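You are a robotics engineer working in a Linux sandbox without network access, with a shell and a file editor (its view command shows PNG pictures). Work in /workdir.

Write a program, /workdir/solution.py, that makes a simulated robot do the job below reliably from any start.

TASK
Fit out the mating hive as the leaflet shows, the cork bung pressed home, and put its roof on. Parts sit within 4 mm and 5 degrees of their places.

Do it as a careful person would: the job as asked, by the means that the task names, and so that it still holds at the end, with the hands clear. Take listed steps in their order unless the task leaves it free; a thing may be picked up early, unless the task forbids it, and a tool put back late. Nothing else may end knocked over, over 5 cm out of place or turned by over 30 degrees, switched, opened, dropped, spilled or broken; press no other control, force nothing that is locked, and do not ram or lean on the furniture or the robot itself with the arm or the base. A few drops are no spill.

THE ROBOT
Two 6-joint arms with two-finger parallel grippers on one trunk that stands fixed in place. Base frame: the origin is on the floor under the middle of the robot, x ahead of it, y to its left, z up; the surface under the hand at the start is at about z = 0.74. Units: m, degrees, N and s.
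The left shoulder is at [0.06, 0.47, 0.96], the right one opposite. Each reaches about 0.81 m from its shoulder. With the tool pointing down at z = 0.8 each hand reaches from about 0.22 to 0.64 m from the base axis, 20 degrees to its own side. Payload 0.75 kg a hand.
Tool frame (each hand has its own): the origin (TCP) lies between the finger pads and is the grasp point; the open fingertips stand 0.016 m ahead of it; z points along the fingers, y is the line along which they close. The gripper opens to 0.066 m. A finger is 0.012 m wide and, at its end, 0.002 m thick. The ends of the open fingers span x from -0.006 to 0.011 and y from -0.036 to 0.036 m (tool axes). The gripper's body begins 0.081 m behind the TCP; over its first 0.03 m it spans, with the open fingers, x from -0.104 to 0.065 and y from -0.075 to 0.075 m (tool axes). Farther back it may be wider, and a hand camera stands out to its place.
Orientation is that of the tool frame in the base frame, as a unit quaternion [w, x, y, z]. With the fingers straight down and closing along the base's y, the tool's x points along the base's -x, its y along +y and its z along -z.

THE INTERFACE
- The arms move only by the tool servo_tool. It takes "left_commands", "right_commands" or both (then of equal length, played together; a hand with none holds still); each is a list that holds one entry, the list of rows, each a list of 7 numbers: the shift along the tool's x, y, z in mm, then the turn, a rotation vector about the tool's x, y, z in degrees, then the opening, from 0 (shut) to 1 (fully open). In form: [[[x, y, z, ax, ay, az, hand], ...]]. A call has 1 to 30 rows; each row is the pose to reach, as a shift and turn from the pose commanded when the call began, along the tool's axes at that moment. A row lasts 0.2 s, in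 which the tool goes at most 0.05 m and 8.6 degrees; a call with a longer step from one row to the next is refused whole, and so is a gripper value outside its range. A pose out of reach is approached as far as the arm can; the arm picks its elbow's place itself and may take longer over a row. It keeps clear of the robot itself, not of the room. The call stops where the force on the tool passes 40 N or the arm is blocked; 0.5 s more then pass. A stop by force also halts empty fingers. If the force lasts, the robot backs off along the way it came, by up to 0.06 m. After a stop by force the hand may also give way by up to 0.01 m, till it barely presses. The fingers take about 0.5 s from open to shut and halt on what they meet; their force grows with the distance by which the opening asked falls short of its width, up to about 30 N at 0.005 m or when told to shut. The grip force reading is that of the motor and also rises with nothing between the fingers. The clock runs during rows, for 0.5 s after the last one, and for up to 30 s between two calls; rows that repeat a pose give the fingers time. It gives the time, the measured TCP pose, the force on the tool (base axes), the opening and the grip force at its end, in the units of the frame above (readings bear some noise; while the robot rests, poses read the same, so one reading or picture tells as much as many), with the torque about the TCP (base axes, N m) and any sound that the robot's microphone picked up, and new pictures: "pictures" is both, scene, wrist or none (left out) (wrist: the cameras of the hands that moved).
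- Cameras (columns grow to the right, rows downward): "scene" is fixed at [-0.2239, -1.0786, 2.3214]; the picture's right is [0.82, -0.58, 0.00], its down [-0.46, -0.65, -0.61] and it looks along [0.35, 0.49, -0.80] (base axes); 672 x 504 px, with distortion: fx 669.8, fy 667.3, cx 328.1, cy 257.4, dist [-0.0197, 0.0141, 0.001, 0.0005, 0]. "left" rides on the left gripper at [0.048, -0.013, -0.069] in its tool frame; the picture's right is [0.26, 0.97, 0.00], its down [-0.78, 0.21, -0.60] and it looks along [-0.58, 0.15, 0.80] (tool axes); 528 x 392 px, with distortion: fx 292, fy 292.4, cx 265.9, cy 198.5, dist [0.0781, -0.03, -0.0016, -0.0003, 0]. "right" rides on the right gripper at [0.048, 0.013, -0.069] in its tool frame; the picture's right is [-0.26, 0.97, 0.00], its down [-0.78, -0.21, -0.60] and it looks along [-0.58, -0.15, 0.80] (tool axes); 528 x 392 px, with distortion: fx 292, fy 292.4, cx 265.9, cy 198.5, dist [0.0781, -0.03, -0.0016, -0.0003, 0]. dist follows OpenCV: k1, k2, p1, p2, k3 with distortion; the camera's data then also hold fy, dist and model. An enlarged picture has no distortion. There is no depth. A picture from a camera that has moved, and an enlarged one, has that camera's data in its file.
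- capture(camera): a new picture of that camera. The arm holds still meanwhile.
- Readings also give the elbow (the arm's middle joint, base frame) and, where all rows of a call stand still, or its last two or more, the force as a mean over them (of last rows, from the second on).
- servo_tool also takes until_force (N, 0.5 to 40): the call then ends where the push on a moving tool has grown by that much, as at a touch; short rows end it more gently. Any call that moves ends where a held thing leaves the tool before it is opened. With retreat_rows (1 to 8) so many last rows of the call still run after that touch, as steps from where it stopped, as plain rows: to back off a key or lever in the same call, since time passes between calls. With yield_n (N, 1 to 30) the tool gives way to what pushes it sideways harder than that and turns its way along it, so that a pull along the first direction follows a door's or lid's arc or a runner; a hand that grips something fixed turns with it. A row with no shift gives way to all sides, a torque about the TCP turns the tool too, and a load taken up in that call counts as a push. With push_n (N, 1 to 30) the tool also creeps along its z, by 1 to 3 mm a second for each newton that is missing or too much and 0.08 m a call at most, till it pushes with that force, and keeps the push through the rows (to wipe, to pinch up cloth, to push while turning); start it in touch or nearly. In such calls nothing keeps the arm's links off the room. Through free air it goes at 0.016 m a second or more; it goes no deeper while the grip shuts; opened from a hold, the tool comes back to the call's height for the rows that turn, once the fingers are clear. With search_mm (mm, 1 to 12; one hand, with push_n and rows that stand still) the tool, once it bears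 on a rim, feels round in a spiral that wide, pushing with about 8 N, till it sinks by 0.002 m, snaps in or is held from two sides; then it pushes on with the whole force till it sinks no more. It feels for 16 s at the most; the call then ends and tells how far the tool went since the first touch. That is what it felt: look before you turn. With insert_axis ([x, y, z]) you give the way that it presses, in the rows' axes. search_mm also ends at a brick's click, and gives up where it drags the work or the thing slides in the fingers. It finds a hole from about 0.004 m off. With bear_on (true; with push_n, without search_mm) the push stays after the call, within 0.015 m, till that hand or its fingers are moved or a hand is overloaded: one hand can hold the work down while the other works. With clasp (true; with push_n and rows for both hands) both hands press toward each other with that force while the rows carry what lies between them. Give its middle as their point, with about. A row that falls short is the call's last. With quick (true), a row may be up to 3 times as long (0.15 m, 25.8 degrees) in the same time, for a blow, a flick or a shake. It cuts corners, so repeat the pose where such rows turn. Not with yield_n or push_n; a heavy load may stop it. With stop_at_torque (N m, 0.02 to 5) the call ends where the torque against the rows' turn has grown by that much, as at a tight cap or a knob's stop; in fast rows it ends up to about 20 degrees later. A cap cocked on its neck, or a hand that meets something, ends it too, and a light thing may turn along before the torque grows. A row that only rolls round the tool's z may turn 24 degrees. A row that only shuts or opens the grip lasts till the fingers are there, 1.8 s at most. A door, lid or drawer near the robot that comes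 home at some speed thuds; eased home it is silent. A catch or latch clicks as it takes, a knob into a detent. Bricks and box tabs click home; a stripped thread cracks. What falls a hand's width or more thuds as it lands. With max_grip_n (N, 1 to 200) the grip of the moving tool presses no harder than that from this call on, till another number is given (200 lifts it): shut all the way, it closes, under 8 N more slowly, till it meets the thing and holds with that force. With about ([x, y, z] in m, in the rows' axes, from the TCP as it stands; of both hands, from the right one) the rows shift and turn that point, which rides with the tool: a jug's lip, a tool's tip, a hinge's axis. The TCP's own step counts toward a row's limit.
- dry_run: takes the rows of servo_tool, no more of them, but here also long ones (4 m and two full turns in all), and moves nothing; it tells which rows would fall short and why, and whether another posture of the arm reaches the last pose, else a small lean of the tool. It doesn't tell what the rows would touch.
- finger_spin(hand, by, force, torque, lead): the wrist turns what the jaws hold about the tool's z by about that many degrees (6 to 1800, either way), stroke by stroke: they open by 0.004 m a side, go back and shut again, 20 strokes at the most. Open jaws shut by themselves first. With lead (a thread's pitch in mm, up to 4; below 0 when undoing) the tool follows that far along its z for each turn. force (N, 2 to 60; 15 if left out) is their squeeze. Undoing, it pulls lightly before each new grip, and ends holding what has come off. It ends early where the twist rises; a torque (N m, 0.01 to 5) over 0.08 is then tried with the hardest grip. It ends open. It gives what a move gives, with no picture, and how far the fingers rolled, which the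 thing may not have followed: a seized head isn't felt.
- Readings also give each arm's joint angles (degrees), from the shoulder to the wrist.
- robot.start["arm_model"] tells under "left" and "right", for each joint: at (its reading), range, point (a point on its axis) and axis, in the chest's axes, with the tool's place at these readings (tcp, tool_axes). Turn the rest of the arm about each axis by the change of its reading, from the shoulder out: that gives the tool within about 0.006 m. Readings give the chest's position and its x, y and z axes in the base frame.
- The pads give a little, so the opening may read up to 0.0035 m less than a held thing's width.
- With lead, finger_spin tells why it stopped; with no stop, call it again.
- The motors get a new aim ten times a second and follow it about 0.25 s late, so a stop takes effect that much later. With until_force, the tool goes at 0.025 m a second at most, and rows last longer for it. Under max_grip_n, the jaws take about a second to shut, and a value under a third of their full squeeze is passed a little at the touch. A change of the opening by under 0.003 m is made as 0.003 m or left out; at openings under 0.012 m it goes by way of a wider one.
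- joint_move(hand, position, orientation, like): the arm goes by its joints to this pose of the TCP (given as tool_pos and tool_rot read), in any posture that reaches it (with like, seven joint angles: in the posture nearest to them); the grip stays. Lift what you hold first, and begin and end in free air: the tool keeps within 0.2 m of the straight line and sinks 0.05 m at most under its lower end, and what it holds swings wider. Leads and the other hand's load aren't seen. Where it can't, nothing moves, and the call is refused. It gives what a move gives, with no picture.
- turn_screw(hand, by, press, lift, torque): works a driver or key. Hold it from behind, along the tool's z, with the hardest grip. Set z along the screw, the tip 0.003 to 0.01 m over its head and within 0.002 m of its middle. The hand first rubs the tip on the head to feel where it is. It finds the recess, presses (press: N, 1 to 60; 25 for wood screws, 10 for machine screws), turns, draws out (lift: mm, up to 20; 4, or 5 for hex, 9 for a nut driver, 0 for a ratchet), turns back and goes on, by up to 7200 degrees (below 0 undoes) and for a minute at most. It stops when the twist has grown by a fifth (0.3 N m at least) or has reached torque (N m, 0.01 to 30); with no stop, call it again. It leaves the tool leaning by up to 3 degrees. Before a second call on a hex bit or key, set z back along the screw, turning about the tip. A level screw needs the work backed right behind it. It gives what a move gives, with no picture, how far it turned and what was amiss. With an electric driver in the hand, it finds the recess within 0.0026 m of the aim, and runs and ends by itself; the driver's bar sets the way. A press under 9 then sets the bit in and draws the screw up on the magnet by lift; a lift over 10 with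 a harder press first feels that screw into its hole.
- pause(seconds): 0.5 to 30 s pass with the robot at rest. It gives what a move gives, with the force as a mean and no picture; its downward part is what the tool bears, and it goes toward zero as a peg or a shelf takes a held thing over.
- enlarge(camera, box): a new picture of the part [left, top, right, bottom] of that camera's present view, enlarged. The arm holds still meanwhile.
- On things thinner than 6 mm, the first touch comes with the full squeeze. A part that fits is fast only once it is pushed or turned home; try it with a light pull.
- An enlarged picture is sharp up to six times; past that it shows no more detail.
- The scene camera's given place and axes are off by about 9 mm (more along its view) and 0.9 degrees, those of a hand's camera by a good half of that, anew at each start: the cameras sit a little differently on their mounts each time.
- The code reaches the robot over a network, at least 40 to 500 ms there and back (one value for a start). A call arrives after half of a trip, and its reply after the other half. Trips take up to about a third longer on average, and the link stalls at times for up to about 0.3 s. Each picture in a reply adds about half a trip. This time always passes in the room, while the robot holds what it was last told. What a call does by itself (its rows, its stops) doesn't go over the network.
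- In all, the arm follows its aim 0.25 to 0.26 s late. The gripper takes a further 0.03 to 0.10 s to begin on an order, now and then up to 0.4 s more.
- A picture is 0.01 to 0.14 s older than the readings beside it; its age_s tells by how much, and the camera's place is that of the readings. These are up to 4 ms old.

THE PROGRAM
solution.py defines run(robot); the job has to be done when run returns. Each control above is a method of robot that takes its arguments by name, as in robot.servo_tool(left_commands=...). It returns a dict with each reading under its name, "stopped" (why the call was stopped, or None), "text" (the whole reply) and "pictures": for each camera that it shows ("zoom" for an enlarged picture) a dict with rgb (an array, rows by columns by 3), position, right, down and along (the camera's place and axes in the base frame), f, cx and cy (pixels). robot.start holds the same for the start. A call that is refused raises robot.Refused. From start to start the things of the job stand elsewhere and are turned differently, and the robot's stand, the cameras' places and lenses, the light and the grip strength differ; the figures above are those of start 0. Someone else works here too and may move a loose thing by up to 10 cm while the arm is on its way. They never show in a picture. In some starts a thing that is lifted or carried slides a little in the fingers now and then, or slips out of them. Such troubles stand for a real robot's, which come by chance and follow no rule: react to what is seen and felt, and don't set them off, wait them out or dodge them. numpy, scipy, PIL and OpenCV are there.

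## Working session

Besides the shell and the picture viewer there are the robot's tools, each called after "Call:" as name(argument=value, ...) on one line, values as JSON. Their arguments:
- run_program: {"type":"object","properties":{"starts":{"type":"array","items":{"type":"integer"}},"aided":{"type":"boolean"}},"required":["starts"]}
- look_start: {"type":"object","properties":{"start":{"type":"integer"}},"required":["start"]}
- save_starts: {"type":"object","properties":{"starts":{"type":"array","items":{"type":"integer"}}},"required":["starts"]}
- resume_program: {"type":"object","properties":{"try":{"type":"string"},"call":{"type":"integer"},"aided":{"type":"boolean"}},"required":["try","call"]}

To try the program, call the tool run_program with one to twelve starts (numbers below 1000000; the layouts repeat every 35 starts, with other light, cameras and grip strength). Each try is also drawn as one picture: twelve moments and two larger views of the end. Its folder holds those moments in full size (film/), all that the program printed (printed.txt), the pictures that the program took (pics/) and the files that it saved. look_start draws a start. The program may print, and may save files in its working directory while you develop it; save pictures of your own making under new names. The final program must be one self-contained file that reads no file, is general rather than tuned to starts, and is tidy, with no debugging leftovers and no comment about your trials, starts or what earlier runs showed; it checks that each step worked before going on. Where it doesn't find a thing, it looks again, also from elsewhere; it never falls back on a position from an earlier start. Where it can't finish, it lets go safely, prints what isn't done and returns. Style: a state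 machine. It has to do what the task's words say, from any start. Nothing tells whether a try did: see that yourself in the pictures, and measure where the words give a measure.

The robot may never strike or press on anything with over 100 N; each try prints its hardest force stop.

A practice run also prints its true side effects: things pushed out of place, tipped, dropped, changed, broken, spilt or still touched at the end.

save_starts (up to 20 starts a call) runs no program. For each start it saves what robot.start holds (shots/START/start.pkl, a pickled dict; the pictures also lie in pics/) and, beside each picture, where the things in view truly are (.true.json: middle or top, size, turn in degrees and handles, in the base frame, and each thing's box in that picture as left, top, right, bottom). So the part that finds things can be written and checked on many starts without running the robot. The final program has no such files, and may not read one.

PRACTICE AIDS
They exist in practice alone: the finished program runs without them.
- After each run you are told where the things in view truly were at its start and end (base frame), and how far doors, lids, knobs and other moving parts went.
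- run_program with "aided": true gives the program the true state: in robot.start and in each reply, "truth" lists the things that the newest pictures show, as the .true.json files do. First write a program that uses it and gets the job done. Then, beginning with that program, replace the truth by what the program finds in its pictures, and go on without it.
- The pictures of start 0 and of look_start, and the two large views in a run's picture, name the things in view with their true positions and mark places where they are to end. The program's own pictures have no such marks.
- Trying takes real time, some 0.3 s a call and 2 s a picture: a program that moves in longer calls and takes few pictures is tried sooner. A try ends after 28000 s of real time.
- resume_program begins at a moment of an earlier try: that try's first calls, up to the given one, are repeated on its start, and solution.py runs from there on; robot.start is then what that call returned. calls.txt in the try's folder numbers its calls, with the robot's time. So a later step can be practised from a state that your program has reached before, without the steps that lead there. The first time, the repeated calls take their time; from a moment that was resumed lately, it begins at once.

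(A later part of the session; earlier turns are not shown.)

```bash
cd /workdir; cat src/b_parts.py; cat src/j_job.py
```

```text
# ------------------------------------------------------------------------------------------ parts

UP, FRONT = (0, 0, 1), (0, -1, 0)
PINCH = shift(2.8, 0, 12)           # where the fingertips hold a thing, in the tool's frame
DOWN = turn('y', 180)               # the tool points down and closes along y
HALF_TURN, ROUND = turn('z', [0, 180]), turn('z', np.arange(0, 360, 15))
BAR_TOP = 123.4                     # of a frame that hangs in the box or in the stand
STAND_SLOTS, STAND_GATES = (75, 25, -25, -75), (110, 12.5)

Grip = namedtuple('Grip', 'tool width cost leeway', defaults=(0.0,))
Kind = namedtuple('Kind', 'shape symmetry grips rests gates berths slants falls', defaults=(EYE4[None], (), (EYE4,), (), (), (), ()))


def grips(point, heading, width, leans, cost=0.0, upright=0, cants=(0,)):
    """Tool poses that pinch a point across the heading, leaning about the line of closing, or canted against it."""
    return [Grip(shift(*point) @ turn('z', heading) @ turn('y', lean) @ turn('x', cant) @ DOWN @ flip @ inv(PINCH), width,
                 cost + ((lean - upright) / 30) ** 2 + abs(cant) / 2) for lean in leans for cant in cants for flip in HALF_TURN]


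def notched_rails(notches, end, foot):
    """The two rails, in the box and in the stand, whose notches take the frames' bars."""
    cuts = [-end] + sorted(x + side * 8.9 for x in notches for side in (-1, 1)) + [end]
    solids = []
    for side in (-1, 1):
        solids.append((cuboid(-end, end, side * 57.5, side * 65.6, foot, 111.6), 'wood'))
        for a, b in zip(cuts[::2], cuts[1::2]):
            tooth = [(a, 111.6), (b, 111.6), (b, 122), (b - 2.6 * (b < end), 124.5), (a + 2.6 * (a > -end), 124.5), (a, 122)]
            solids.append((prism(tooth, 1, side * 57.5, side * 65.6), 'wood'))
    return solids


def box_shape():
    solids = notched_rails((-79, -45, -11, 23), 104.2, 12) + [
        (cuboid(-108, 108, -99.5, 69.5, 0, 12), 'green'), (cuboid(35, 39, -57.5, 57.5, 70, 91.3), 'wood'),
        (cuboid(39, 96, -57.5, 57.5, 70, 77), 'wood')]
    for s in (-1, 1):
        solids += [(cuboid(-108, 108, s * 65.6, s * 69.5, 12, 130.5), 'green'),
                   (cuboid(s * 104.2, s * 108, -65.6, 65.6, 12, 130.5), 'green'),
                   (cuboid(s * 96, s * 104.2, -57.5, 57.5, 12, 124.5), 'wood'),
                   (cuboid(-45 + s * 25.8, -45 + s * 31, -77, -69.5, 12, 70), 'rail'),
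                   (cuboid(-45 + s * 20, -45 + s * 25.8, -77, -73.5, 12, 62), 'rail')]
        guide = [(23 + s * 2.4, 12), (23 + s * 7.4, 12), (23 + s * 7.4, 108), (23 + s * 2.4, 101)]
        solids += [(prism(guide, 1, side * 52.1, side * 57.5), 'wood') for side in (-1, 1)]
    label = prism([(22.5, 46), (68.5, 46), (68.5, 92), (22.5, 92)], 1, -69.5)
    return Shape(solids, [(label, FRONT)], 4)


def stand_shape():
    solids = notched_rails(STAND_SLOTS, 100, 94.3) + [(cuboid(-100, 100, -69.3, 69.3, 0, 7.7), 'wood')]
    for s in (-1, 1):
        solids.append((cuboid(-100, 100, s * 65.6, s * 69.5, 94.3, 124.5), 'wood'))
        solids += [(cuboid(end * 85.2, end * 100, s * 58.2, s * 69.3, 7.7, 94.3), 'wood') for end in (-1, 1)]
    return Shape(solids, gap=4)


def feeder_shape():
    a = np.radians(np.arange(0, 91, 18))
    corner = np.c_[23.3 + 3.7 * np.cos(a), 52.3 + 3.7 * np.sin(a)]
    solids = [(cuboid(-24.1, 24.1, -53.1, 53.1, 0, 4), 'white'), (cuboid(-24.1, 24.1, -1.9, 1.9, 4, 44), 'white')]
    for s in (-1, 1):
        end = np.vstack([corner[1:], corner[1:] * (-1, 1)]) * (1, s)
        solids += [(cuboid(s * 24.1, s * 27, -53.4, 53.4, 2, 44), 'white'), (prism(end, 2, 2, 44), 'white')]
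    return Shape(solids)


def frame_shape():
    solids = [(cuboid(-7.9, 7.9, -64.3, 64.3, -11.2, 0), 'wood'), (cuboid(-5.6, 5.6, -48.7, 48.7, -100.3, -94.9), 'wood'),
              (cuboid(-1, 1, -43.3, 43.3, -94.9, -11.2), 'wax')]
    return Shape(solids + [(cuboid(-5.6, 5.6, s * 43.3, s * 48.7, -94.9, -11.2), 'wood') for s in (-1, 1)])


def catalogue():
    leans = (-45, -35, -24, -12, 0, 12, 24, 35, 45)
    one_way = (0, 12, 24, 35, 45, 55)
    few = (-45, -24, 0, 24, 45)
    bar = [grip for y in (0, -25, 25) for grip in grips((0, y, -4), 90, 15.8, leans, abs(y) / 40)]
    bar += [grip._replace(tool=turn('y', 90) @ grip.tool) for grip in grips((5.6, 0, 6.9), 90, 11.2, (-30, 0, 30), 12)]    # lying flat
    walls = [(x, 63.5 * s, 0) for x in (-62, -28, 6, 48, 75) for s in (-1, 1)] + [(102 * s, y, 90) for y in (-35, 0, 35) for s in (-1, 1)]
    wall = [grip for x, y, heading in walls for grip in grips((x, y, 118), heading, 12, few)]
    rail = [grip for x in (-50, 0, 50) for y in (-63.5, 63.5) for grip in grips((x, y, 118), 0, 12, few)]
    slots = [('stand', shift(x, 0, BAR_TOP), STAND_GATES) for x in STAND_SLOTS]
    plate = [(-22, 0), (22, 0), (24.9, 3), (24.9, 84), (-24.9, 84), (-24.9, 3)]
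    return {
        'box': Kind(box_shape(), grips=wall),
        'stand': Kind(stand_shape(), grips=rail),
        'block': Kind(Shape([(cuboid(-40, 40, -50, 50, 0, 4.5), 'wood'), (cuboid(-40, 40, 0, 50, 4.5, 35), 'wood'),
                             (cuboid(-40, 40, -42, -32.6, 4.5, 35), 'wood'), (cuboid(-40, 40, -27.4, -18, 4.5, 35), 'wood')],
                            [(circle(8.4, 35, 0, 25), UP)]),
                      grips=grips((0, -30, 28), 0, 24, few) + grips((0, 25, 28), 0, 50, few)),
        'feeder': Kind(feeder_shape(), HALF_TURN,
                       grips((0, 0, 35), 0, 3.8, leans + (-55, 55)) + grips((0, 0, 33), 90, 54, leans + (-55, 55), 0.5), gates=(47.5,)),
        'float': Kind(Shape([(lathe((21, 0), (22, 1), (22, 7), (21, 8)), 'wood'), (lathe((7, 8), (7, 34), (5, 36)), 'wood')]),
                      ROUND, grips((0, 0, 26), 0, 14, one_way), gates=(40,)),
        'excluder': Kind(Shape([(cuboid(-7.9, 7.9, -64.3, 64.3, -11.2, 0), 'red'), (cuboid(-1.5, 1.5, -56, 56, -109, -11.2), 'steel')]),
                         HALF_TURN, bar, (), (110, 93.5, 18.5), slots, falls=(turn('y', 86.3),)),
        'frame': Kind(frame_shape(), HALF_TURN, bar, (), (107.5, 18.5), slots, falls=(turn('y', 88.6),)),
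        'slide': Kind(Shape([(prism(plate, 1, -2.6, 0), 'yellow'), (cuboid(-7.7, 7.7, -25, -2.6, 67, 83), 'yellow')],
                            [(prism([(-15, 4), (15, 4), (15, 22), (-15, 22)], 1, -2.6), FRONT)], 2),
                      grips=grips((0, -15, 75), 90, 15.6, (-65, -55, -45, -35, -24, -12, -4), upright=-20)
                      + grips((0, -15, 75), 90, 15.6, (-135, -115, -95), 8, -95)
                      + grips((0, -3, 66), 90, 49.8, (25, 35, 45, 55), 0.5, 35)
                      + grips((0, -3, 62), 90, 49.8, (70, 90, 110), 0.5, 75, (0, -10, 10, -20, 20)),
                      rests=(turn('x', 71.5), turn('x', -90)), slants=tuple(turn('x', [56, 41, 25, -60])), gates=(117, 56.5),
                      berths=[('block', shift(0, -30, 4.5) @ flip @ shift(y=1.3), (30.5,)) for flip in HALF_TURN]),
        'crown board': Kind(Shape([(cuboid(-103, 103, -64.5, 64.5, 0, 6), 'wood'), (cuboid(-7.3, 7.3, -20.8, 20.8, 6, 23.5), 'red')],
                                  [(circle(11.6, 6, 67.5), UP), (circle(7.6, 6, -62), UP)]),
                            grips=grips((0, 0, 15), 90, 14.6, leans) + grips((0, 0, 15), 0, 42, leans, 0.6), gates=(6,),
                            berths=[('stand', shift(x, 0, 124.5) @ turn('z', a), ()) for x in (-40, 0, 40) for a in (60, 90, 120)]),
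        'cork': Kind(Shape([(lathe((10.5, 0), (11.5, 6)), 'plain'), (lathe((15, 6), (15, 20), (13, 22)), 'wood')], gap=2),
                     ROUND, grips((0, 0, 14.5), 0, 30, one_way), gates=(6,), falls=(turn('x', 90),)),
        'cage': Kind(Shape([(lathe((6.8, 0), (6.8, 50)), 'orange'), (lathe((10.9, 50), (10.9, 65), (8.9, 67)), 'orange')], gap=2),
                     ROUND, grips((0, 0, 58.5), 0, 21.8, one_way) + grips((0, 0, 58.5), 0, 21.8, (70, 85, 100), 3, 70),
                     rests=(EYE4, turn('x', 85.3)), slants=(turn('x', 55),), gates=(50,), berths=[('block', shift(0, 25, 4.5), (30.5,))]),
        'roof': Kind(Shape([(cuboid(-119.9, 119.9, -81.6, 81.6, 34.6, 40.2), 'zinc'), (cuboid(-117.7, 117.7, -79, 79, 0, 34.6), 'skirt'),
                            (cuboid(-28.8, 28.8, -6.4, 6.4, 40.2, 61.3), 'red')], gap=4), HALF_TURN,
                     grips((0, 0, 52), 0, 16.5, leans) + grips((0, 0, 52), 90, 57.6, leans, 1.0), gates=(27, 9.5)),
    }


# The leaflet's steps: each part, what it goes into, and where. The box has the feeder at +x and its entrance at -y.
STEPS = [('feeder', 'box', shift(67.5, 0, 77.3)),
         ('float', 'feeder', shift(0, -27.6, 4.1)), ('float', 'feeder', shift(0, 27.6, 4.1)),
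         ('excluder', 'box', shift(23, 0, BAR_TOP)),
         ('frame', 'box', shift(-11, 0, BAR_TOP)), ('frame', 'box', shift(-45, 0, BAR_TOP)), ('frame', 'box', shift(-79, 0, BAR_TOP)),
         ('slide', 'box', shift(-45, -70.2, 13.5)),
         ('crown board', 'box', shift(0, 0, 124.6)),
         ('cork', 'crown board', shift(67.5, 0, 0)), ('cage', 'crown board', shift(-62, 0, -44)),
         ('roof', 'box', shift(0, 0, 121))]


# -------------------------------------------------------------------------------------------- job

class Lost(Exception):
    """A thing is not where it was believed to be."""


class Job:
    """The state machine. Each state is a method that returns the next state."""
    TROUBLES, SETBACKS, LEGS = 25, 4, 16    # troubles borne in all and before starting over; grasps for one step
    NUDGES = (0, 0), (0, 0), (1, 0), (-1, 0), (0, 1), (0, -1), (0, 0)

    def __init__(self, robot):
        self.cell = Cell(robot)
        self.eyes, self.planner = Eyes(self.cell), Planner(self.cell)
        self.finder, self.stager = Finder(self.cell, self.eyes), Stager(self.cell, self.planner)
        self.thing = self.goals = self.legs = self.site = self.trouble = self.failure = None
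        self.troubles = self.setbacks = self.surveys = self.attempts = 0
        self.haunts, self.pressed = [], False

    def run(self):
        state = self.survey
        while state:
            try:
                state = state()
            except (Lost, Stuck, Stopped, ValueError, self.cell.robot.Refused) as trouble:
                self.trouble, self.troubles, self.setbacks = trouble, self.troubles + 1, self.setbacks + 1
                state = self.recover if self.troubles < self.TROUBLES + 5 else self.let_go

    # -- deciding

    def survey(self):
        self.thing, self.surveys, self.setbacks = None, self.surveys + 1, 0
        self.finder.search()
        if not self.finder.agreed() and self.surveys < 3:
            return self.start_over
        self.cell.bound_bench()
        return self.choose

    def start_over(self):
        """Something has been mistaken, so drop all that is believed of the arms and of where things stand."""
        for arm in self.cell.arms:
            with suppress(Stuck):
                self.cell.park(arm)
        for arm in self.cell.arms:
            arm.unlearn()
        for thing in self.cell.on_bench():
            thing.forget()
        return self.survey

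    def choose(self):
        """Tick off a step that is done and take up the next, or first move what has to be moved for it."""
        cell = self.cell
        if self.failure or len(cell.fitted) == len(STEPS):
            return self.finish
        if self.setbacks >= self.SETBACKS:
            return self.start_over
        if self.finder.wanted():
            return self.give_up('not found: ' + ', '.join(thing.name for thing in self.finder.wanted()))
        self.thing, site = cell.task()
        if seated(self.thing, site) and (self.pressed or self.thing.name != 'cork'):
            cell.fitted.append(self.thing)
            self.planner.tried.clear()
            self.attempts = self.setbacks = 0
            return self.choose
        self.haunts = []
        self.thing, self.goals = self.stager.errand(self.thing, site)
        return self.plan

    def plan(self):
        thing = self.thing
        self.legs = self.stager.plan(thing, self.goals)[1]
        if thing.holder:
            return self.carry if self.legs else self.shelve
        return self.reach if self.legs else self.give_up(f'no way to move the {thing.name}')

    def shelve(self):
        """Put what is in the hand down somewhere; if it can't be set down properly, then just as it is held."""
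        thing, planner = self.thing, self.planner
        self.goals = planner.berths(thing) + planner.free_spots(thing)
        self.legs = planner.plan(thing, self.goals)[1]
        if not self.legs:
            self.goals = planner.free_spots(thing, rests=[pose(rotation=thing.pose[:3, :3])])
            self.legs = planner.plan(thing, self.goals)[1]
        if not self.legs:
            self.failure = self.failure or f'no place to put the {thing.name} down'
        return self.carry if self.legs else self.let_go

    # -- taking

    def reach(self):
        thing, (arm, grip, _) = self.thing, self.legs[0]
        bodies = self.cell.room + self.cell.bodies(thing) + (arm.other.bodies() if thing.holder else [])
        cost = self.planner.postures(arm, thing, [grip], thing.whereabouts, bodies, True)[:, 0]
        arm.grip = grip._replace(tool=thing.kind.symmetry[cost.argmin()] @ grip.tool)
        expected = thing.pose @ arm.grip.tool
        hover = shift(z=HOVER) @ expected
        self.cell.travel(arm, hover, self.cell.widest_opening(arm, hover, grip.width))
        if not self.eyes.look(arm.side, thing, *thing.bases[::-1]) or thing.bases and thing.bases[-1].missed:
            raise Lost(thing)
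        distance, angle = apart(expected, thing.pose @ arm.grip.tool)
        if not thing.holder and (distance > 12 or angle > 8):
            return self.plan
        self.planner.shun(arm, grip.tool)
        self.attempts += 1
        if self.attempts > self.LEGS and not self.failure:
            return self.give_up(f'the {thing.name} does not get to its place')
        snapped = arm.snapped or arm.other.snapped
        return self.thumb if self.plugged(9) and not thing.holder and (snapped or not self.pressed) else self.grasp

    def grasp(self):
        thing, arm = self.thing, self.legs[0].arm
        opening = self.cell.widest_opening(arm, thing.pose @ arm.grip.tool, arm.grip.width, arm.grip.width + 28)
        arm.glide(shift(z=22) @ thing.pose @ arm.grip.tool, jaws=opening)
        if self.eyes.look(arm.side, thing) is False:
            raise Lost(thing)
        T = thing.pose @ arm.grip.tool
        arm.settle(shift(z=22) @ T, 1.5)
        arm.glide(T, 8)
        arm.settle(T, 0.9, 4)
        arm.set_jaws(0)
        if not arm.has(arm.grip):
            arm.set_jaws(opening)
            raise Lost(thing)
        return self.drag if thing in self.cell.vessels else self.lift

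    def lift(self):
        thing, arm = self.thing, self.legs[0].arm
        giver, origin, T = thing.holder, thing.whereabouts, arm.tool.pose
        thing.hold(arm, arm.grip)
        arm.held, arm.snapped, thing.lifted, self.pressed = thing, False, True, False
        if giver:
            giver.unhand(ROOM)
            giver.glide(shift(z=HOVER) @ giver.tool.pose)
        else:
            self.haunts = [origin]
            arm.glide(shift(z=12) @ T, 6, free=False)
            arm.glide(shift(z=max(origin.rise, HOVER)) @ T)
        self.check_hold(arm)
        distance, angle = apart(inv(thing.local) @ PINCH, arm.grip.tool @ PINCH)
        return self.carry if distance < 4 and angle < 5 else self.plan

    def check_hold(self, arm):
        if not arm.has(arm.grip) or self.eyes.look(arm.side, arm.held) is False:
            raise Lost(arm.held)

    def drag(self):
        arm, grip, self.site = self.legs[0]
        self.thing.hold(arm, arm.grip)
        arm.held = self.thing
        arm.glide(self.tool_at(0), 10, free=False)
        self.site = Site(None, settled(self.thing, self.thing.pose), ())
        return self.release

    # -- bringing

    def tool_at(self, height, nudge=(0, 0)):
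        """The tool's pose with the held thing this high over its site. Over its rails, the slide keeps off the wall."""
        aside = -5 * (self.thing.name == 'slide' and self.site.base is self.cell.box and height > self.site.gates[-1] + 5)
        return shift(z=height) @ self.site.pose @ shift(*nudge) @ shift(y=aside) @ inv(self.thing.local)

    def carry(self):
        thing, (arm, grip, site) = self.thing, self.legs[0]
        if site.gates is None:
            self.cell.travel(arm, site.pose @ grip.tool)
            thing.loosen(thing.play(1))
            self.check_hold(arm)
            self.legs.pop(0)
            return self.reach
        bodies = self.cell.room + self.cell.bodies(thing)
        cost = self.planner.postures(arm, thing, [present_grip(thing)], site, bodies, False)[:, 0]
        if np.isinf(cost.min()):
            raise Stuck(f'the {thing.name} cannot be put down as it is held')
        self.site = site._replace(local=site.local @ thing.kind.symmetry[cost.argmin()])
        self.cell.travel(arm, self.tool_at(site.rise + 5))
        thing.loosen(thing.play(1))
        self.haunts = [self.site] + self.haunts[-1:]
        if site.gates:
            poses = [shift(z=gate + 3) @ self.site.pose for gate in site.gates]
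            _, T = self.eyes.vantage(arm.other, thing, poses, arm.bodies(arm.solve(self.tool_at(0))))
            if T is not None:
                self.cell.travel(arm.other, T)
        return self.insert

    def watch(self, arm):
        """Look at the held thing and its site from both hands."""
        bases, seen, missed, before = self.site.bases[::-1], [], [], self.thing.local
        for side in (arm.other.side, arm.side):
            seen.append(self.eyes.look(side, self.thing, *bases))
            missed.append(bases and bases[0].missed)
        if not arm.has(arm.grip) or not any(seen) or apart(before, self.thing.local)[1] > 14:
            raise Lost(self.thing)
        if all(missed):
            raise Lost(bases[0])

    def align(self, arm, height, nudge):
        for _ in range(4):
            arm.settle(self.tool_at(height, nudge), 1.5, 2)
            self.watch(arm)
            error = arm.miss(self.tool_at(height, nudge))
            arm.settle(self.tool_at(height, nudge))
            if error < 2.5:
                return

    def height(self):
        return height_over(self.thing, self.site)

    def lower(self, arm, height, nudge=(0, 0)):
        """Go down to this height in stages, unless the thing is held up on the way."""
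        start = self.height()
        for stage in np.linspace(start, height, 2 + int(max(start - height, 0) / 32))[1:]:
            arm.glide(self.tool_at(stage, nudge), 6, free=False)
            if self.height() > max(stage, 0) + 5:
                return

    def enter(self, arm, gate, below, nudge):
        """Try to take the thing through a gate and on down to the height below. Its own weight does the last bit."""
        self.align(arm, gate + 3.5, nudge)
        self.lower(arm, max(gate - 7, -1.5), nudge)
        if self.thing.name == 'cork':
            return self.plug(arm, gate)
        self.thing.loosen(self.thing.play(1))
        self.watch(arm)
        if self.height() > gate - 2.5:
            return False
        if below < gate - 9:
            self.lower(arm, below)
        return self.height() < max(below + 5, 10)

    def plug(self, arm, gate):
        """Press the held cork down. Tell whether it snapped home, or at least stands in its hole."""
        if self.height() < gate - 0.5:
            arm.push(12)
            arm.push(18)
        self.pressed = arm.snapped
        if not self.pressed:
            self.thing.loosen(self.thing.play(2))
            self.watch(arm)
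        return self.pressed or self.plugged(gate - 1.2)

    def plugged(self, height):
        """Whether the cork is the thing in work, and stands in its hole at less than this height over its seat."""
        thing, site = self.cell.task()
        x, y, z = (inv(site.pose) @ thing.pose)[:3, 3]
        return thing is self.thing and thing.name == 'cork' and np.hypot(x, y) < 3.5 and z < height

    def pass_gate(self, arm, gate, below):
        """Try a gate at several spots, each time aiming off against the way the thing has strayed on its way down."""
        stray, middle = np.zeros(2), self.thing.shape.middle
        for nudge in self.NUDGES:
            if self.enter(arm, gate, below, nudge - stray):
                return
            off = (apply(inv(self.site.pose) @ self.thing.pose, middle)[0] - middle)[:2]
            stray = np.clip(stray + 0.4 * (off - nudge), -1.5, 1.5)
        raise Stuck(f'the {self.thing.name} does not go in')

    def insert(self):
        arm, gates = self.thing.holder, self.site.gates
        if not gates:
            self.watch(arm)
            arm.glide(self.tool_at(6))
            arm.settle(self.tool_at(6), 1.5, 3)
            self.lower(arm, -1.5)
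        for gate, below in zip(gates, [gate + 6 for gate in gates[1:]] + [-1.5]):
            self.pass_gate(arm, gate, below)
        return self.release

    def release(self):
        thing, arm = self.thing, self.thing.holder
        arm.unhand(SLACK + 0.5)
        thing.rest(self.site, 4 if thing in self.cell.vessels else 2.5)
        T = arm.tool.pose
        arm.glide(shift(z=15) @ T, 6, free=False)
        arm.glide(shift(z=HOVER) @ T)
        arm.set_jaws(self.cell.widest_opening(arm, arm.tool.pose, arm.grip.width))
        return self.verify

    def thumb(self):
        """Press a cork that stands in its hole home with the tips of the shut fingers."""
        thing, arm, self.site = self.thing, self.legs[0].arm, self.thing.site
        touch = shift(z=11.5) @ thing.pose @ arm.grip.tool
        arm.set_jaws(0)
        arm.glide(shift(z=6) @ touch, 8)
        arm.settle(shift(z=6) @ touch, 1.5, 3)
        arm.glide(shift(z=-1) @ touch, 4, free=False)
        arm.push(18)
        if not arm.snapped:
            arm.push(30)
        self.pressed = True
        thing.rest(self.site, 2.5)
        arm.glide(shift(z=HOVER) @ touch, 8, free=False)
        arm.set_jaws(OPEN)
        return self.verify

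    def verify(self):
        """See where the thing has come to rest; from another side too if it does not show, or seems to sit badly."""
        thing, arm, site = self.thing, self.legs[0].arm, self.site
        seen = [self.eyes.look(side, thing, *site.bases[::-1]) for side in (arm.side, arm.other.side)[:1 + bool(site.gates)]]
        if not any(seen) or site.base and len(self.legs) == 1 and not seated(thing, site):
            if not self.eyes.inspect(thing) and not any(seen):
                raise Lost(thing)
        return self.plan if len(self.legs) > 1 else self.choose

    # -- troubles

    def recover(self):
        """Draw the hands back from whatever they were doing, and go on from what is known."""
        for arm in self.cell.arms:
            thing = arm.held
            if thing in self.cell.vessels:
                arm.unhand(ROOM)
                thing.rest(Site(None, settled(thing, thing.pose), ()), 4)
            elif thing and not arm.has(arm.grip):
                arm.held = None
                thing.forget()
            if arm.tool.pose[2, 3] < BENCH + 200:
                with suppress(Stopped):
                    arm.glide(shift(z=HOVER) @ arm.tool.pose, 8, free=False)
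        if self.troubles > self.TROUBLES and not self.failure:
            return self.give_up('too many troubles')
        if not self.thing:
            return self.survey
        for arm, grip, site in (self.legs or [])[:2]:
            self.planner.shun(arm, site.local @ arm.grip.tool if arm.held else grip.tool)
        if isinstance(self.trouble, Lost) or not self.thing.known:
            return self.seek
        return self.plan if self.thing.holder else self.choose

    def seek(self):
        """Find a lost thing: in the hand, where it last stood or was to go, or anywhere on the bench."""
        thing = self.trouble.args[0] if isinstance(self.trouble, Lost) else self.thing
        near = thing.pose[:3, 3]
        for arm in self.cell.arms:
            arm.base.loosen(spread(2, 0.2))
        if thing.holder:
            thing.loosen(thing.play(6))
            self.eyes.inspect(thing)
            return self.plan
        for site in [thing.site] if thing.site else self.haunts:
            thing.rest(site, 3)
            if self.eyes.inspect(thing) and not (thing.bases and thing.bases[-1].missed):
                return self.plan if self.thing.holder else self.choose
        root = (thing.bases or [thing])[-1]
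        lost = thing if root is not thing and self.eyes.inspect(root) else root
        if self.thing.holder:
            with suppress(Stuck):
                self.cell.stand_aside(self.thing.holder, near)
        lost.forget()
        self.finder.search(near)
        return self.plan if self.thing.holder and lost.known and not self.finder.wanted() else self.choose

    def give_up(self, reason):
        self.failure = self.failure or reason
        return self.shelve if self.thing and self.thing.holder else self.finish

    def let_go(self):
        """The last resort: lower what is held onto whatever is under it, and open the hand."""
        for arm in self.cell.arms:
            if arm.held:
                ways = shift(z=-np.arange(0, 500, 2.0)) @ arm.tool.pose
                q = arm.solve(ways)
                free = np.isfinite(strain(q)) & (self.cell.gaps(arm, q, self.cell.obstacles(arm)) > 0)
                with suppress(Stopped, self.cell.robot.Refused):
                    arm.glide(ways[free.argmin()], 8, free=False)
                with suppress(Stopped, self.cell.robot.Refused):
                    arm.unhand(ROOM)
                    arm.glide(shift(z=HOVER) @ arm.tool.pose, 8, free=False)
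        return self.report

    def finish(self):
        for arm in self.cell.arms:
            self.cell.park(arm)
        return self.report

    def report(self):
        left = [step[0] for step in STEPS[len(self.cell.fitted):]]
        print(f'Not done: {", ".join(left)} ({self.failure}).' if left else 'The hive is fitted out and roofed.')


def height_over(thing, site):
    """How far the corner of a thing that rides highest is over its place at the site."""
    return (apply(thing.pose, thing.shape.corners) - apply(site.pose, thing.shape.corners))[:, 2].max()


def seated(thing, site):
    """Whether a thing sits at the site well within the task's bounds, with no corner riding up on anything."""
    site = min((site._replace(local=site.local @ S) for S in thing.kind.symmetry), key=lambda site: apart(site.pose, thing.pose)[1])
    distance, angle = apart(site.pose @ shift(*thing.shape.middle), thing.pose @ shift(*thing.shape.middle))
    if len(thing.kind.symmetry) > 2:
        angle = np.degrees(norm(site.pose[:3, 2] - thing.pose[:3, 2]))
    return thing.parent is site.base and distance < 3.3 and angle < 4 and height_over(thing, site) < 3


def run(robot):
    Job(robot).run()
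```

```bash
cd /workdir; cat dev/endcheck.py; python3 dev/endcheck.py /tmp/end029.txt; head -c 3000 /tmp/end029.txt; ls /tmp/end*.txt
```

```text
"""endcheck.py FILE : lines 'START: <truly, at the end ...>' -> offsets of the parts in view from their places"""
import re, sys, numpy as np
PLACES = {'syrup feeder': [(67.5,0,840)], 'feeder float': [(67.5,27.6,840),(67.5,-27.6,840)], 'queen excluder': [(23,0,809)], 'comb frame': [(x,0,814) for x in (-11,-45,-79)],
 'entrance slide': [(-45,-83,796)], 'crown board': [(0,0,877)], 'cork bung': [(67.5,0,876.3)], 'queen cage': [(-62,0,854)], 'hive roof': [(0,0,892)]}
for line in open(sys.argv[1]):
    start, rest = line.split(':', 1)
    items = [(n.strip(), 1000*np.array(eval(p)), float(a)) for n, p, a in re.findall(r'([a-z ]+) middle (\[[^]]*\]), turned (-?[\d.]+)', rest)]
    _, b, yaw = items[0]; c, s = np.cos(np.radians(yaw)), np.sin(np.radians(yaw)); R = np.array([[c,-s,0],[s,c,0],[0,0,1]]); o = b*(1,1,0) + R @ (0,15,0)
    out = []
    for n, p, a in items[1:]:
        if n in PLACES:
            d = min((np.linalg.norm((p-o) @ R - w) for w in PLACES[n]))
            t = 0 if n in ('feeder float','cork bung','queen cage') else abs((a-yaw+90) % 180 - 90) if n not in ('entrance slide','crown board') else abs((a-yaw+180) % 360 - 180)
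            out.append('%s %.1f/%.0f' % (n.split()[-1], d, t))
    print(start, ', '.join(out))
385 slide 1.6/0, board 1.3/0, roof 0.2/0
387 frame 1.7/0, frame 0.7/0, frame 0.6/0, excluder 0.6/0, feeder 1.2/0, float 1.7/0, float 1.5/0, slide 0.6/0, board 1.1/0, cage 1.3/0, roof 1.1/0
389 frame 0.0/0, frame 1.0/0, frame 1.0/0, excluder 2.0/0, feeder 1.8/1, float 3.9/0, slide 1.0/0, board 1.0/1, roof 1.0/1, bung 1.2/0
391 slide 2.0/0, board 1.0/0, roof 1.3/0
394 slide 0.9/0, board 1.1/0, roof 1.1/0
396 frame 2.5/1, feeder 1.2/0, float 1.5/0, slide 2.8/0, board 1.8/0, roof 1.9/0
398 frame 1.4/0, board 0.5/0, cage 0.3/0, roof 0.5/0
400 frame 1.1/0, feeder 1.2/0, float 2.8/0, slide 2.2/0, board 1.2/0, roof 0.3/1
403 slide 1.7/0, board 0.7/0, roof 0.9/0
405 frame 1.0/0, feeder 2.5/0, float 4.1/0, board 0.3/0, roof 2.0/0
409 frame 1.6/0, feeder 1.3/0, float 1.4/0, slide 1.1/0, board 0.7/0, roof 1.3/1
411 frame 1.8/0, frame 1.2/0, frame 0.8/0, excluder 0.6/0, feeder 1.5/0, float 2.3/0, float 2.1/0, board 1.2/0, roof 0.7/0, bung 1.5/0
385: hive box middle [0.378, -0.172, 0.805], turned 3.0 degrees; entrance slide middle [0.338, -0.243, 0.796], turned 3.0 degrees; crown board middle [0.378, -0.156, 0.877], turned 3.0 degrees; hive roof middle [0.377, -0.157, 0.892], turned -177.0 degrees
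387: hive box middle [0.513, -0.155, 0.805], turned -88.0 degrees; comb frame middle [0.526, -0.077, 0.814], turned -88.0 degrees; comb frame middle [0.526, -0.11, 0.814], turned -88.0 degrees; comb frame middle [0.528, -0.144, 0.814], turned -88.0 degrees; queen excluder middle [0.529, -0.178, 0.809], turned -88.0 degrees; syrup feeder middle [0.531, -0.223, 0.84], turned -88.0 degrees; feeder float middle [0.504, -0.224, 0.84], turned -97.0 degrees; feeder float middle [0.559, -0.222, 0.84], turned 134.0 degrees; entrance slide middle [0.443, -0.112, 0.796], turned -88.0 degrees; crown board middle [0.529, -0.154, 0.877], turned -88.0 degrees; queen cage middle [0.527, -0.092, 0.854], turned 39.0 degrees; hive roof middle [0.529, -0.154, 0.892], turned 92.0 degrees
389: hive box middle [0.42, -0.252, 0.805], turned 0.0 degrees; comb frame middle [0.341, -0.237, 0.814], turned 0.0 degrees; comb frame middle [0.376, -0.237, 0.814], turned 180.0 degrees; comb frame middle [0.409, -0.236, 0.814], turned -180.0 degrees; queen excluder middle [0.443, -0.239, 0.809], turned 0.0 degrees; syrup feeder middle [0.489, -0.238, 0.84], turned 179.0 degrees; feeder float middle [0.489, -0.213, 0.84], turned 142.0 degrees; entrance slide middle [0.375, -0.321, 0.796], turned 0.0 degrees; crown board middle [0.421, -0.237, 0.877], turned -1.0 degrees; hive roof middle [0.42, -0.238, 0.892], turned -1.0 degrees; cork bung middle [0.488, -0.238, 0.876], turned -157.0 degrees
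391: hive box middle [0.445, -0.167, 0.805], turned -91.0 degrees; entrance slide middle [0.376, -0.12, 0.796], turned -91.0 degrees; crown board middle [0.459, -0.167, 0.877], turned -91.0 degrees; hive roof middle [0.46, -0.166, 0.892], turned -91.0 degrees
394: hive box middle [0.407, -0.263, 0.805], turned 178.0 degrees; entrance slide middle [0.455, -0.196, 0.796], turned 178.0 degrees; crown board middle [0.406, -0.279, 0.877], turned 178.0 degrees; hive roof middle [0.407, -0.279, 0.892], turned -2.0 degrees
396: hive box middle [0.406, -0.071, 0.805], turned 10.0 degrees; comb frame middle [0.327, -0.072, 0.814], turned -169.0 degrees; syrup feeder middle [0.471, -0.044, 0.84], turned -170.0 degrees; feeder float middle [0.476, -0.071, 0.84], turned -90.0 degrees; entrance slide middle [0.376, -0.147, 0.796], turned 10.0 degrees; crown board middle [0.405, -0.057, 0.877], turned 10.0 degrees; hive roof middle [0.404, -0.058, 0.892], turned 10.0 degrees
398: hive box middle [0.377, -0.132, 0.805], turned 100.0 degrees; comb frame middle [0.376, -0.211, 0.814], turned 100.0 degrees; crown board middle [0.362, -0.135, 0.877], turned 100.0 degrees; queen cage middle [0.373, -0.196, 0.854], turned 175.0 degrees; hive roof middle [0.362, /tmp/end029.txt
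```

```bash
cd /workdir; cat src/d_belief.py; sed -n 1,140p src/f_cell.py
```

```text
# ----------------------------------------------------------------------------------------- belief

class Belief:
    """A Kalman filter over small corrections to a tree of poses."""
    SIZE = 200

    def __init__(self):
        self.covariance, self.nodes = np.zeros((self.SIZE, self.SIZE)), []

    def enrol(self, node, covariance):
        start = self.nodes[-1].slot.stop if self.nodes else 0
        node.belief, node.slot, node.prior = self, slice(start, start + len(covariance)), covariance
        self.nodes.append(node)
        node.reset()

    def correct(self, node, camera, match, noise):
        """Take in a match of the node as the camera sees it, which bears this further noise."""
        J, P, total = node.seen_from(camera)[1], self.covariance, np.zeros(self.SIZE)
        gain = P @ J.T @ np.linalg.inv(np.eye(6) + match.information @ (J @ P @ J.T + noise))
        for _ in range(3):
            off = log6(inv(camera.pose @ match.pose) @ node.pose) - J @ total
            step = gain @ (match.pull - match.information @ off) - total
            total += step
            for each in self.nodes:
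                each.nudge(step[each.slot])
        P -= gain @ match.information @ J @ P
        P[:] = (P + P.T) / 2


class Node:
    """A pose relative to a parent node, or to the base frame."""

    def __init__(self, belief, parent, local, covariance):
        self.parent, self.nominal = parent, local
        belief.enrol(self, covariance)

    def reset(self):
        self.local = self.nominal
        self.loosen(self.prior, keep=0)

    @property
    def pose(self):
        return self.parent.pose @ self.local if self.parent else self.local

    def sensitivity(self):
        return np.eye(6)

    def nudge(self, step):
        self.local = self.local @ exp6(step)

    def jacobian(self):
        J = adjoint(inv(self.local)) @ self.parent.jacobian() if self.parent else np.zeros((6, Belief.SIZE))
        J[:, self.slot] += self.sensitivity()
        return J

    def seen_from(self, other):
        """This pose in the other node's frame, with its Jacobian."""
        if other is None:
            return self.pose, self.jacobian()
        M = inv(other.pose) @ self.pose
        return M, self.jacobian() - adjoint(inv(M)) @ other.jacobian()

    def doubt(self, other):
        J = self.seen_from(other)[1]
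        return J @ self.belief.covariance @ J.T

    def vagueness(self, other):
        return np.sqrt(np.trace(self.doubt(other)[:3, :3]))

    def loosen(self, covariance, keep=1.0):
        P = self.belief.covariance
        P[self.slot] *= keep
        P[:, self.slot] *= keep
        P[self.slot, self.slot] += covariance


def spread_in(frame, length, angle):
    """Like spread, with the deviations along and about the axes of a frame other than the twist's own."""
    return adjoint(frame) @ spread(length, angle) @ adjoint(frame).T


class Site(namedtuple('Site', 'base local gates')):
    """A place for a thing, in another thing or else in the base frame.

    The gates are the heights over it at which the thing, on its way down, enters something narrow."""

    @property
    def pose(self):
        return self.base.pose @ self.local if self.base else self.local

    @property
    def bases(self):
        return [self.base] + self.base.bases if self.base else []

    @property
    def rise(self):
        return max(self.gates, default=20) + 12


class Thing(Node):
    def __init__(self, belief, name, kind):
        super().__init__(belief, None, EYE4, np.zeros((6, 6)))
        self.name, self.kind, self.shape = name, kind, kind.shape
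        self.site = self.holder = None
        self.missed = False         # by the latest picture that should have shown it
        self.lifted = False         # at some time, so that it may have fallen
        self.sightline = np.zeros(3)    # along which that picture was taken

    @property
    def known(self):
        return bool(self.holder or self.site and (not self.site.base or self.site.base.known))

    @property
    def bases(self):
        """What the thing rests in, what that rests in, and so on."""
        return self.site.bases if self.site else []

    @property
    def whereabouts(self):
        return self.site._replace(local=self.local) if self.site else Site(None, self.pose, ())

    @property
    def lies(self):
        """The ways in which the thing may lie on the bench."""
        return self.kind.rests + self.kind.slants + self.kind.falls * self.lifted

    def play(self, size):
        """Covariance of a slip in the fingers, or of a push where the thing rests, of about this size."""
        if self.holder:
            return spread_in(inv(self.local) @ PINCH, size * np.array([1, 0.2, 1]), size * np.array([0.4, 1.5, 0.4]))
        lift = min(size, 5) * (0.6 if self.site.base or self.pose[2, 2] < 0.99 else 0.05)
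        return spread_in(pose(rotation=self.pose[:3, :3].T), (size, size, lift), (lift, lift, size))

    def rest(self, site, size):
        self.site, self.holder, self.missed = site, None, False
        self.parent, self.local = site.base, site.local
        self.loosen(self.play(size), keep=0)

    def forget(self):
        self.local = self.pose
        self.site = self.holder = self.parent = None

    def hold(self, arm, grip):
        self.site, self.holder = None, arm
        self.parent, self.local = arm.tool, inv(grip.tool)
        self.loosen(self.play(1.5), keep=0)


# ------------------------------------------------------------------------------------------- cell

ROOM, SLACK = 4.5, 2.0      # between a finger and a thing before it is taken, and once it is let go
GRAZE = 2.5                 # by which the balls round a hand may cut into a body before the hand itself does
OVERHEAD = BENCH + 145      # over all the job's things, wherever they may have been pushed to


class Stuck(Exception):
    """No way was found to do something."""


class Cell:
    """The arms and things on the bench, and free ways between them."""

    def __init__(self, robot):
        self.robot, self.belief, kinds = robot, Belief(), catalogue()
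        self.arms = left, right = [Arm(robot, self.belief, side) for side in ('left', 'right')]
        left.other, right.other = right, left
        self.things = [Thing(self.belief, name, kinds[name]) for name in ['box', 'stand', 'block'] + [step[0] for step in STEPS]]
        self.box, self.stand, self.block, *self.parts = self.things
        self.vessels = self.things[:3]      # these are dragged, never lifted
        for thing, x in zip([thing for thing in self.parts if thing.name in ('excluder', 'frame')], STAND_SLOTS):
            thing.rest(Site(self.stand, shift(x, 0, BAR_TOP), STAND_GATES), 0.8)
        self.fitted, self.backs, self.room, self.corner = [], [570.0, 700.0], [], None
        self.bound_room()

    def bound_room(self):
        """Whatever else stands on the bench stands behind the job's things, so keep in front of them."""
        for thing in self.things:
            if thing.site:
                side = int(thing.pose[1, 3] < 250)
                self.backs[side] = max(self.backs[side], apply(thing.pose, thing.shape.corners)[:, 0].max() + 20)
        solids = [cuboid(200, 1200, -1200, 1200, 600, BENCH), cuboid(-200, 140, -300, 300, 600, 1000)]
        for x, (y0, y1, top) in zip(self.backs, ((260, 1200, 970), (-1200, 260, 1120))):
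            solids.append(prism([(x, BENCH), (x + 0.3 * (top - BENCH), top), (1200, top), (1200, BENCH)], 1, y0, y1))
        self.room = [(Shape([(solid, 'room')], gap=2000), EYE4) for solid in solids]

    def bound_bench(self):
        """The bench is sure to reach as far to the front and to the right as the things on it do."""
        self.corner = np.vstack([apply(T, shape.corners)[:, :2] for shape, T in self.bodies()] + [(400, -620)]).min(0)

    def come_to_rest(self):
        """An arm creeps on a little after a move, so wait and read it again."""
        if any(arm.creeping for arm in self.arms):
            reply = self.robot.pause(seconds=0.5)
            for arm in self.arms:
                arm.read(reply)
                arm.creeping = False

    def task(self):
        """The part that is to be fitted next, and its site."""
        name, base, local = STEPS[len(self.fitted)]
        things = [thing for thing in self.parts if thing.name == name and thing not in self.fitted]
        site = Site(next(thing for thing in self.things if thing.name == base), local, things[0].kind.gates)
        return min(things, key=lambda thing: (not thing.lifted, apart(thing.pose, site.pose)[0])), site

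    def on_bench(self):
        """The things that are known to stand on the bench itself."""
        return [thing for thing in self.things if thing.site and not thing.site.base]

    def contents(self, base):
        return [thing for thing in self.things if base in thing.bases]

    def bodies(self, *but):
        return [(thing.shape, thing.pose) for thing in self.things if thing.known and thing not in but]

    def obstacles(self, arm):
        return self.room + self.bodies(arm.held) + arm.other.bodies()

    @staticmethod
    def gaps(arm, q, bodies, opening=None):
        """The clearance of an arm and of what it holds at each set of readings."""
        return clearance(*arm.laden_balls(q, opening), bodies, 40.0)

    def widest_opening(self, arm, T, width, most=OPEN):
        """How far the jaws may be open at T and just over it, for a grip of this width."""
        q, bodies = arm.solve(shift(z=[0, 8, 16, 28]) @ T), self.obstacles(arm)
        openings = np.minimum(width + 2 * np.array([OPEN, 14, 10, 7, ROOM]), min(most, OPEN))
        return max(openings, key=lambda opening: min(self.gaps(arm, q, bodies, opening).min(), 9))

    def route(self, arm, goal, opening, rooms=(22, 9)):
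        """Waypoints of a way to these readings with one of these rooms all round, or None."""
        bodies = self.obstacles(arm)
        first, last = self.gaps(arm, np.array([arm.q, goal]), bodies, opening)
        if last < -GRAZE - 1:
            return None

        def free(path, room):
            fine = subdivided(np.vstack([arm.q, path]), 12, 4)
            gain = room / 11 * np.arange(len(fine))
            needed = np.minimum(room, np.minimum(first + gain, last + gain[::-1]) - 2)
            return (self.gaps(arm, fine, bodies, opening) >= needed).all()

        def lifted(q):
            T = arm.frames(q)[2]
            inward = (arm.shoulder - T)[:2, 3] / norm((arm.shoulder - T)[:2, 3])
            steps = [(0, 0), (50, 0), (40, 60), (110, 0), (110, 90), (180, 60), (200, 160), (40, 180)]
            tries = arm.solve(np.array([shift(*(back * inward), up) @ T for up, back in steps]))
            return [via for k, via in enumerate(tries) if k == 0 or np.isfinite(strain(via))]

        def price(path):
            centres, radii = arm.laden_balls(path[:2], opening)
            low = np.maximum(0, OVERHEAD - (centres[..., 2] - radii).min(1)).sum()
            return row_shares(np.vstack([arm.q, path]), 30, 8).sum() + low * min(far / 1000, 0.2)

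        far = norm((arm.frames(goal)[2] - arm.tool.pose)[:2, 3])
        paths = sorted((np.array([a, b, goal]) for a in lifted(arm.q) for b in lifted(goal)), key=price)
        random = np.random.default_rng(0)
        paths += [np.insert(path, 1, (path[0] + path[1]) / 2 + random.normal(0, (25, 15, 15, 20, 20, 40)), 0) for path in paths]
        return next((path for room in rooms for path in paths if np.isfinite(strain(path[1:-2])).all() and free(path, room)), None)

    def travel(self, arm, T, opening=OPEN):
        """Take the tool to T, with the jaws open if they are empty. The other arm makes way if need be."""
        goal, jaws = arm.solve(T), None if arm.held else opening
        path = self.route(arm, goal, jaws, (22,))
        if path is None or not arm.other.held and self.gaps(arm, goal, arm.other.bodies(), jaws) < 39:
            if not arm.other.held:
                self.park(arm.other)
            path = self.route(arm, goal, jaws)
        if path is None:
            raise Stuck(f'no free way for the {arm.side} arm')
        arm.swing(path, jaws)

    def stand_aside(self, arm, point):
        """Swing an arm with what it holds away from a point, so that the other hand's camera gets a free view."""
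        heading, back, up = grid(np.array([10, -15, -40]) * arm.sign, (0, 80, 160), (20, 80))
        tools = arm.shoulder @ turn('z', heading) @ shift(-back, 0, up) @ turn('z', -arm.q[0]) @ inv(arm.shoulder) @ arm.tool.pose
        q, far = arm.solve(tools), norm(tools[:, :2, 3] - point[:2], axis=1)
        self.travel(arm, tools[(strain(q) - self.gaps(arm, q, self.obstacles(arm)) / 2 - far / 40).argmin()])

    def park(self, arm):
        goal = arm.solve(shift(240, 560 * arm.sign, 1080) @ turn('y', -15) @ DOWN)
        path = self.route(arm, goal, OPEN)
        if path is None:
            raise Stuck(f'the {arm.side} arm cannot withdraw')
        if norm(arm.q - goal) > 5:
            arm.swing(path, None if arm.held else OPEN)
```

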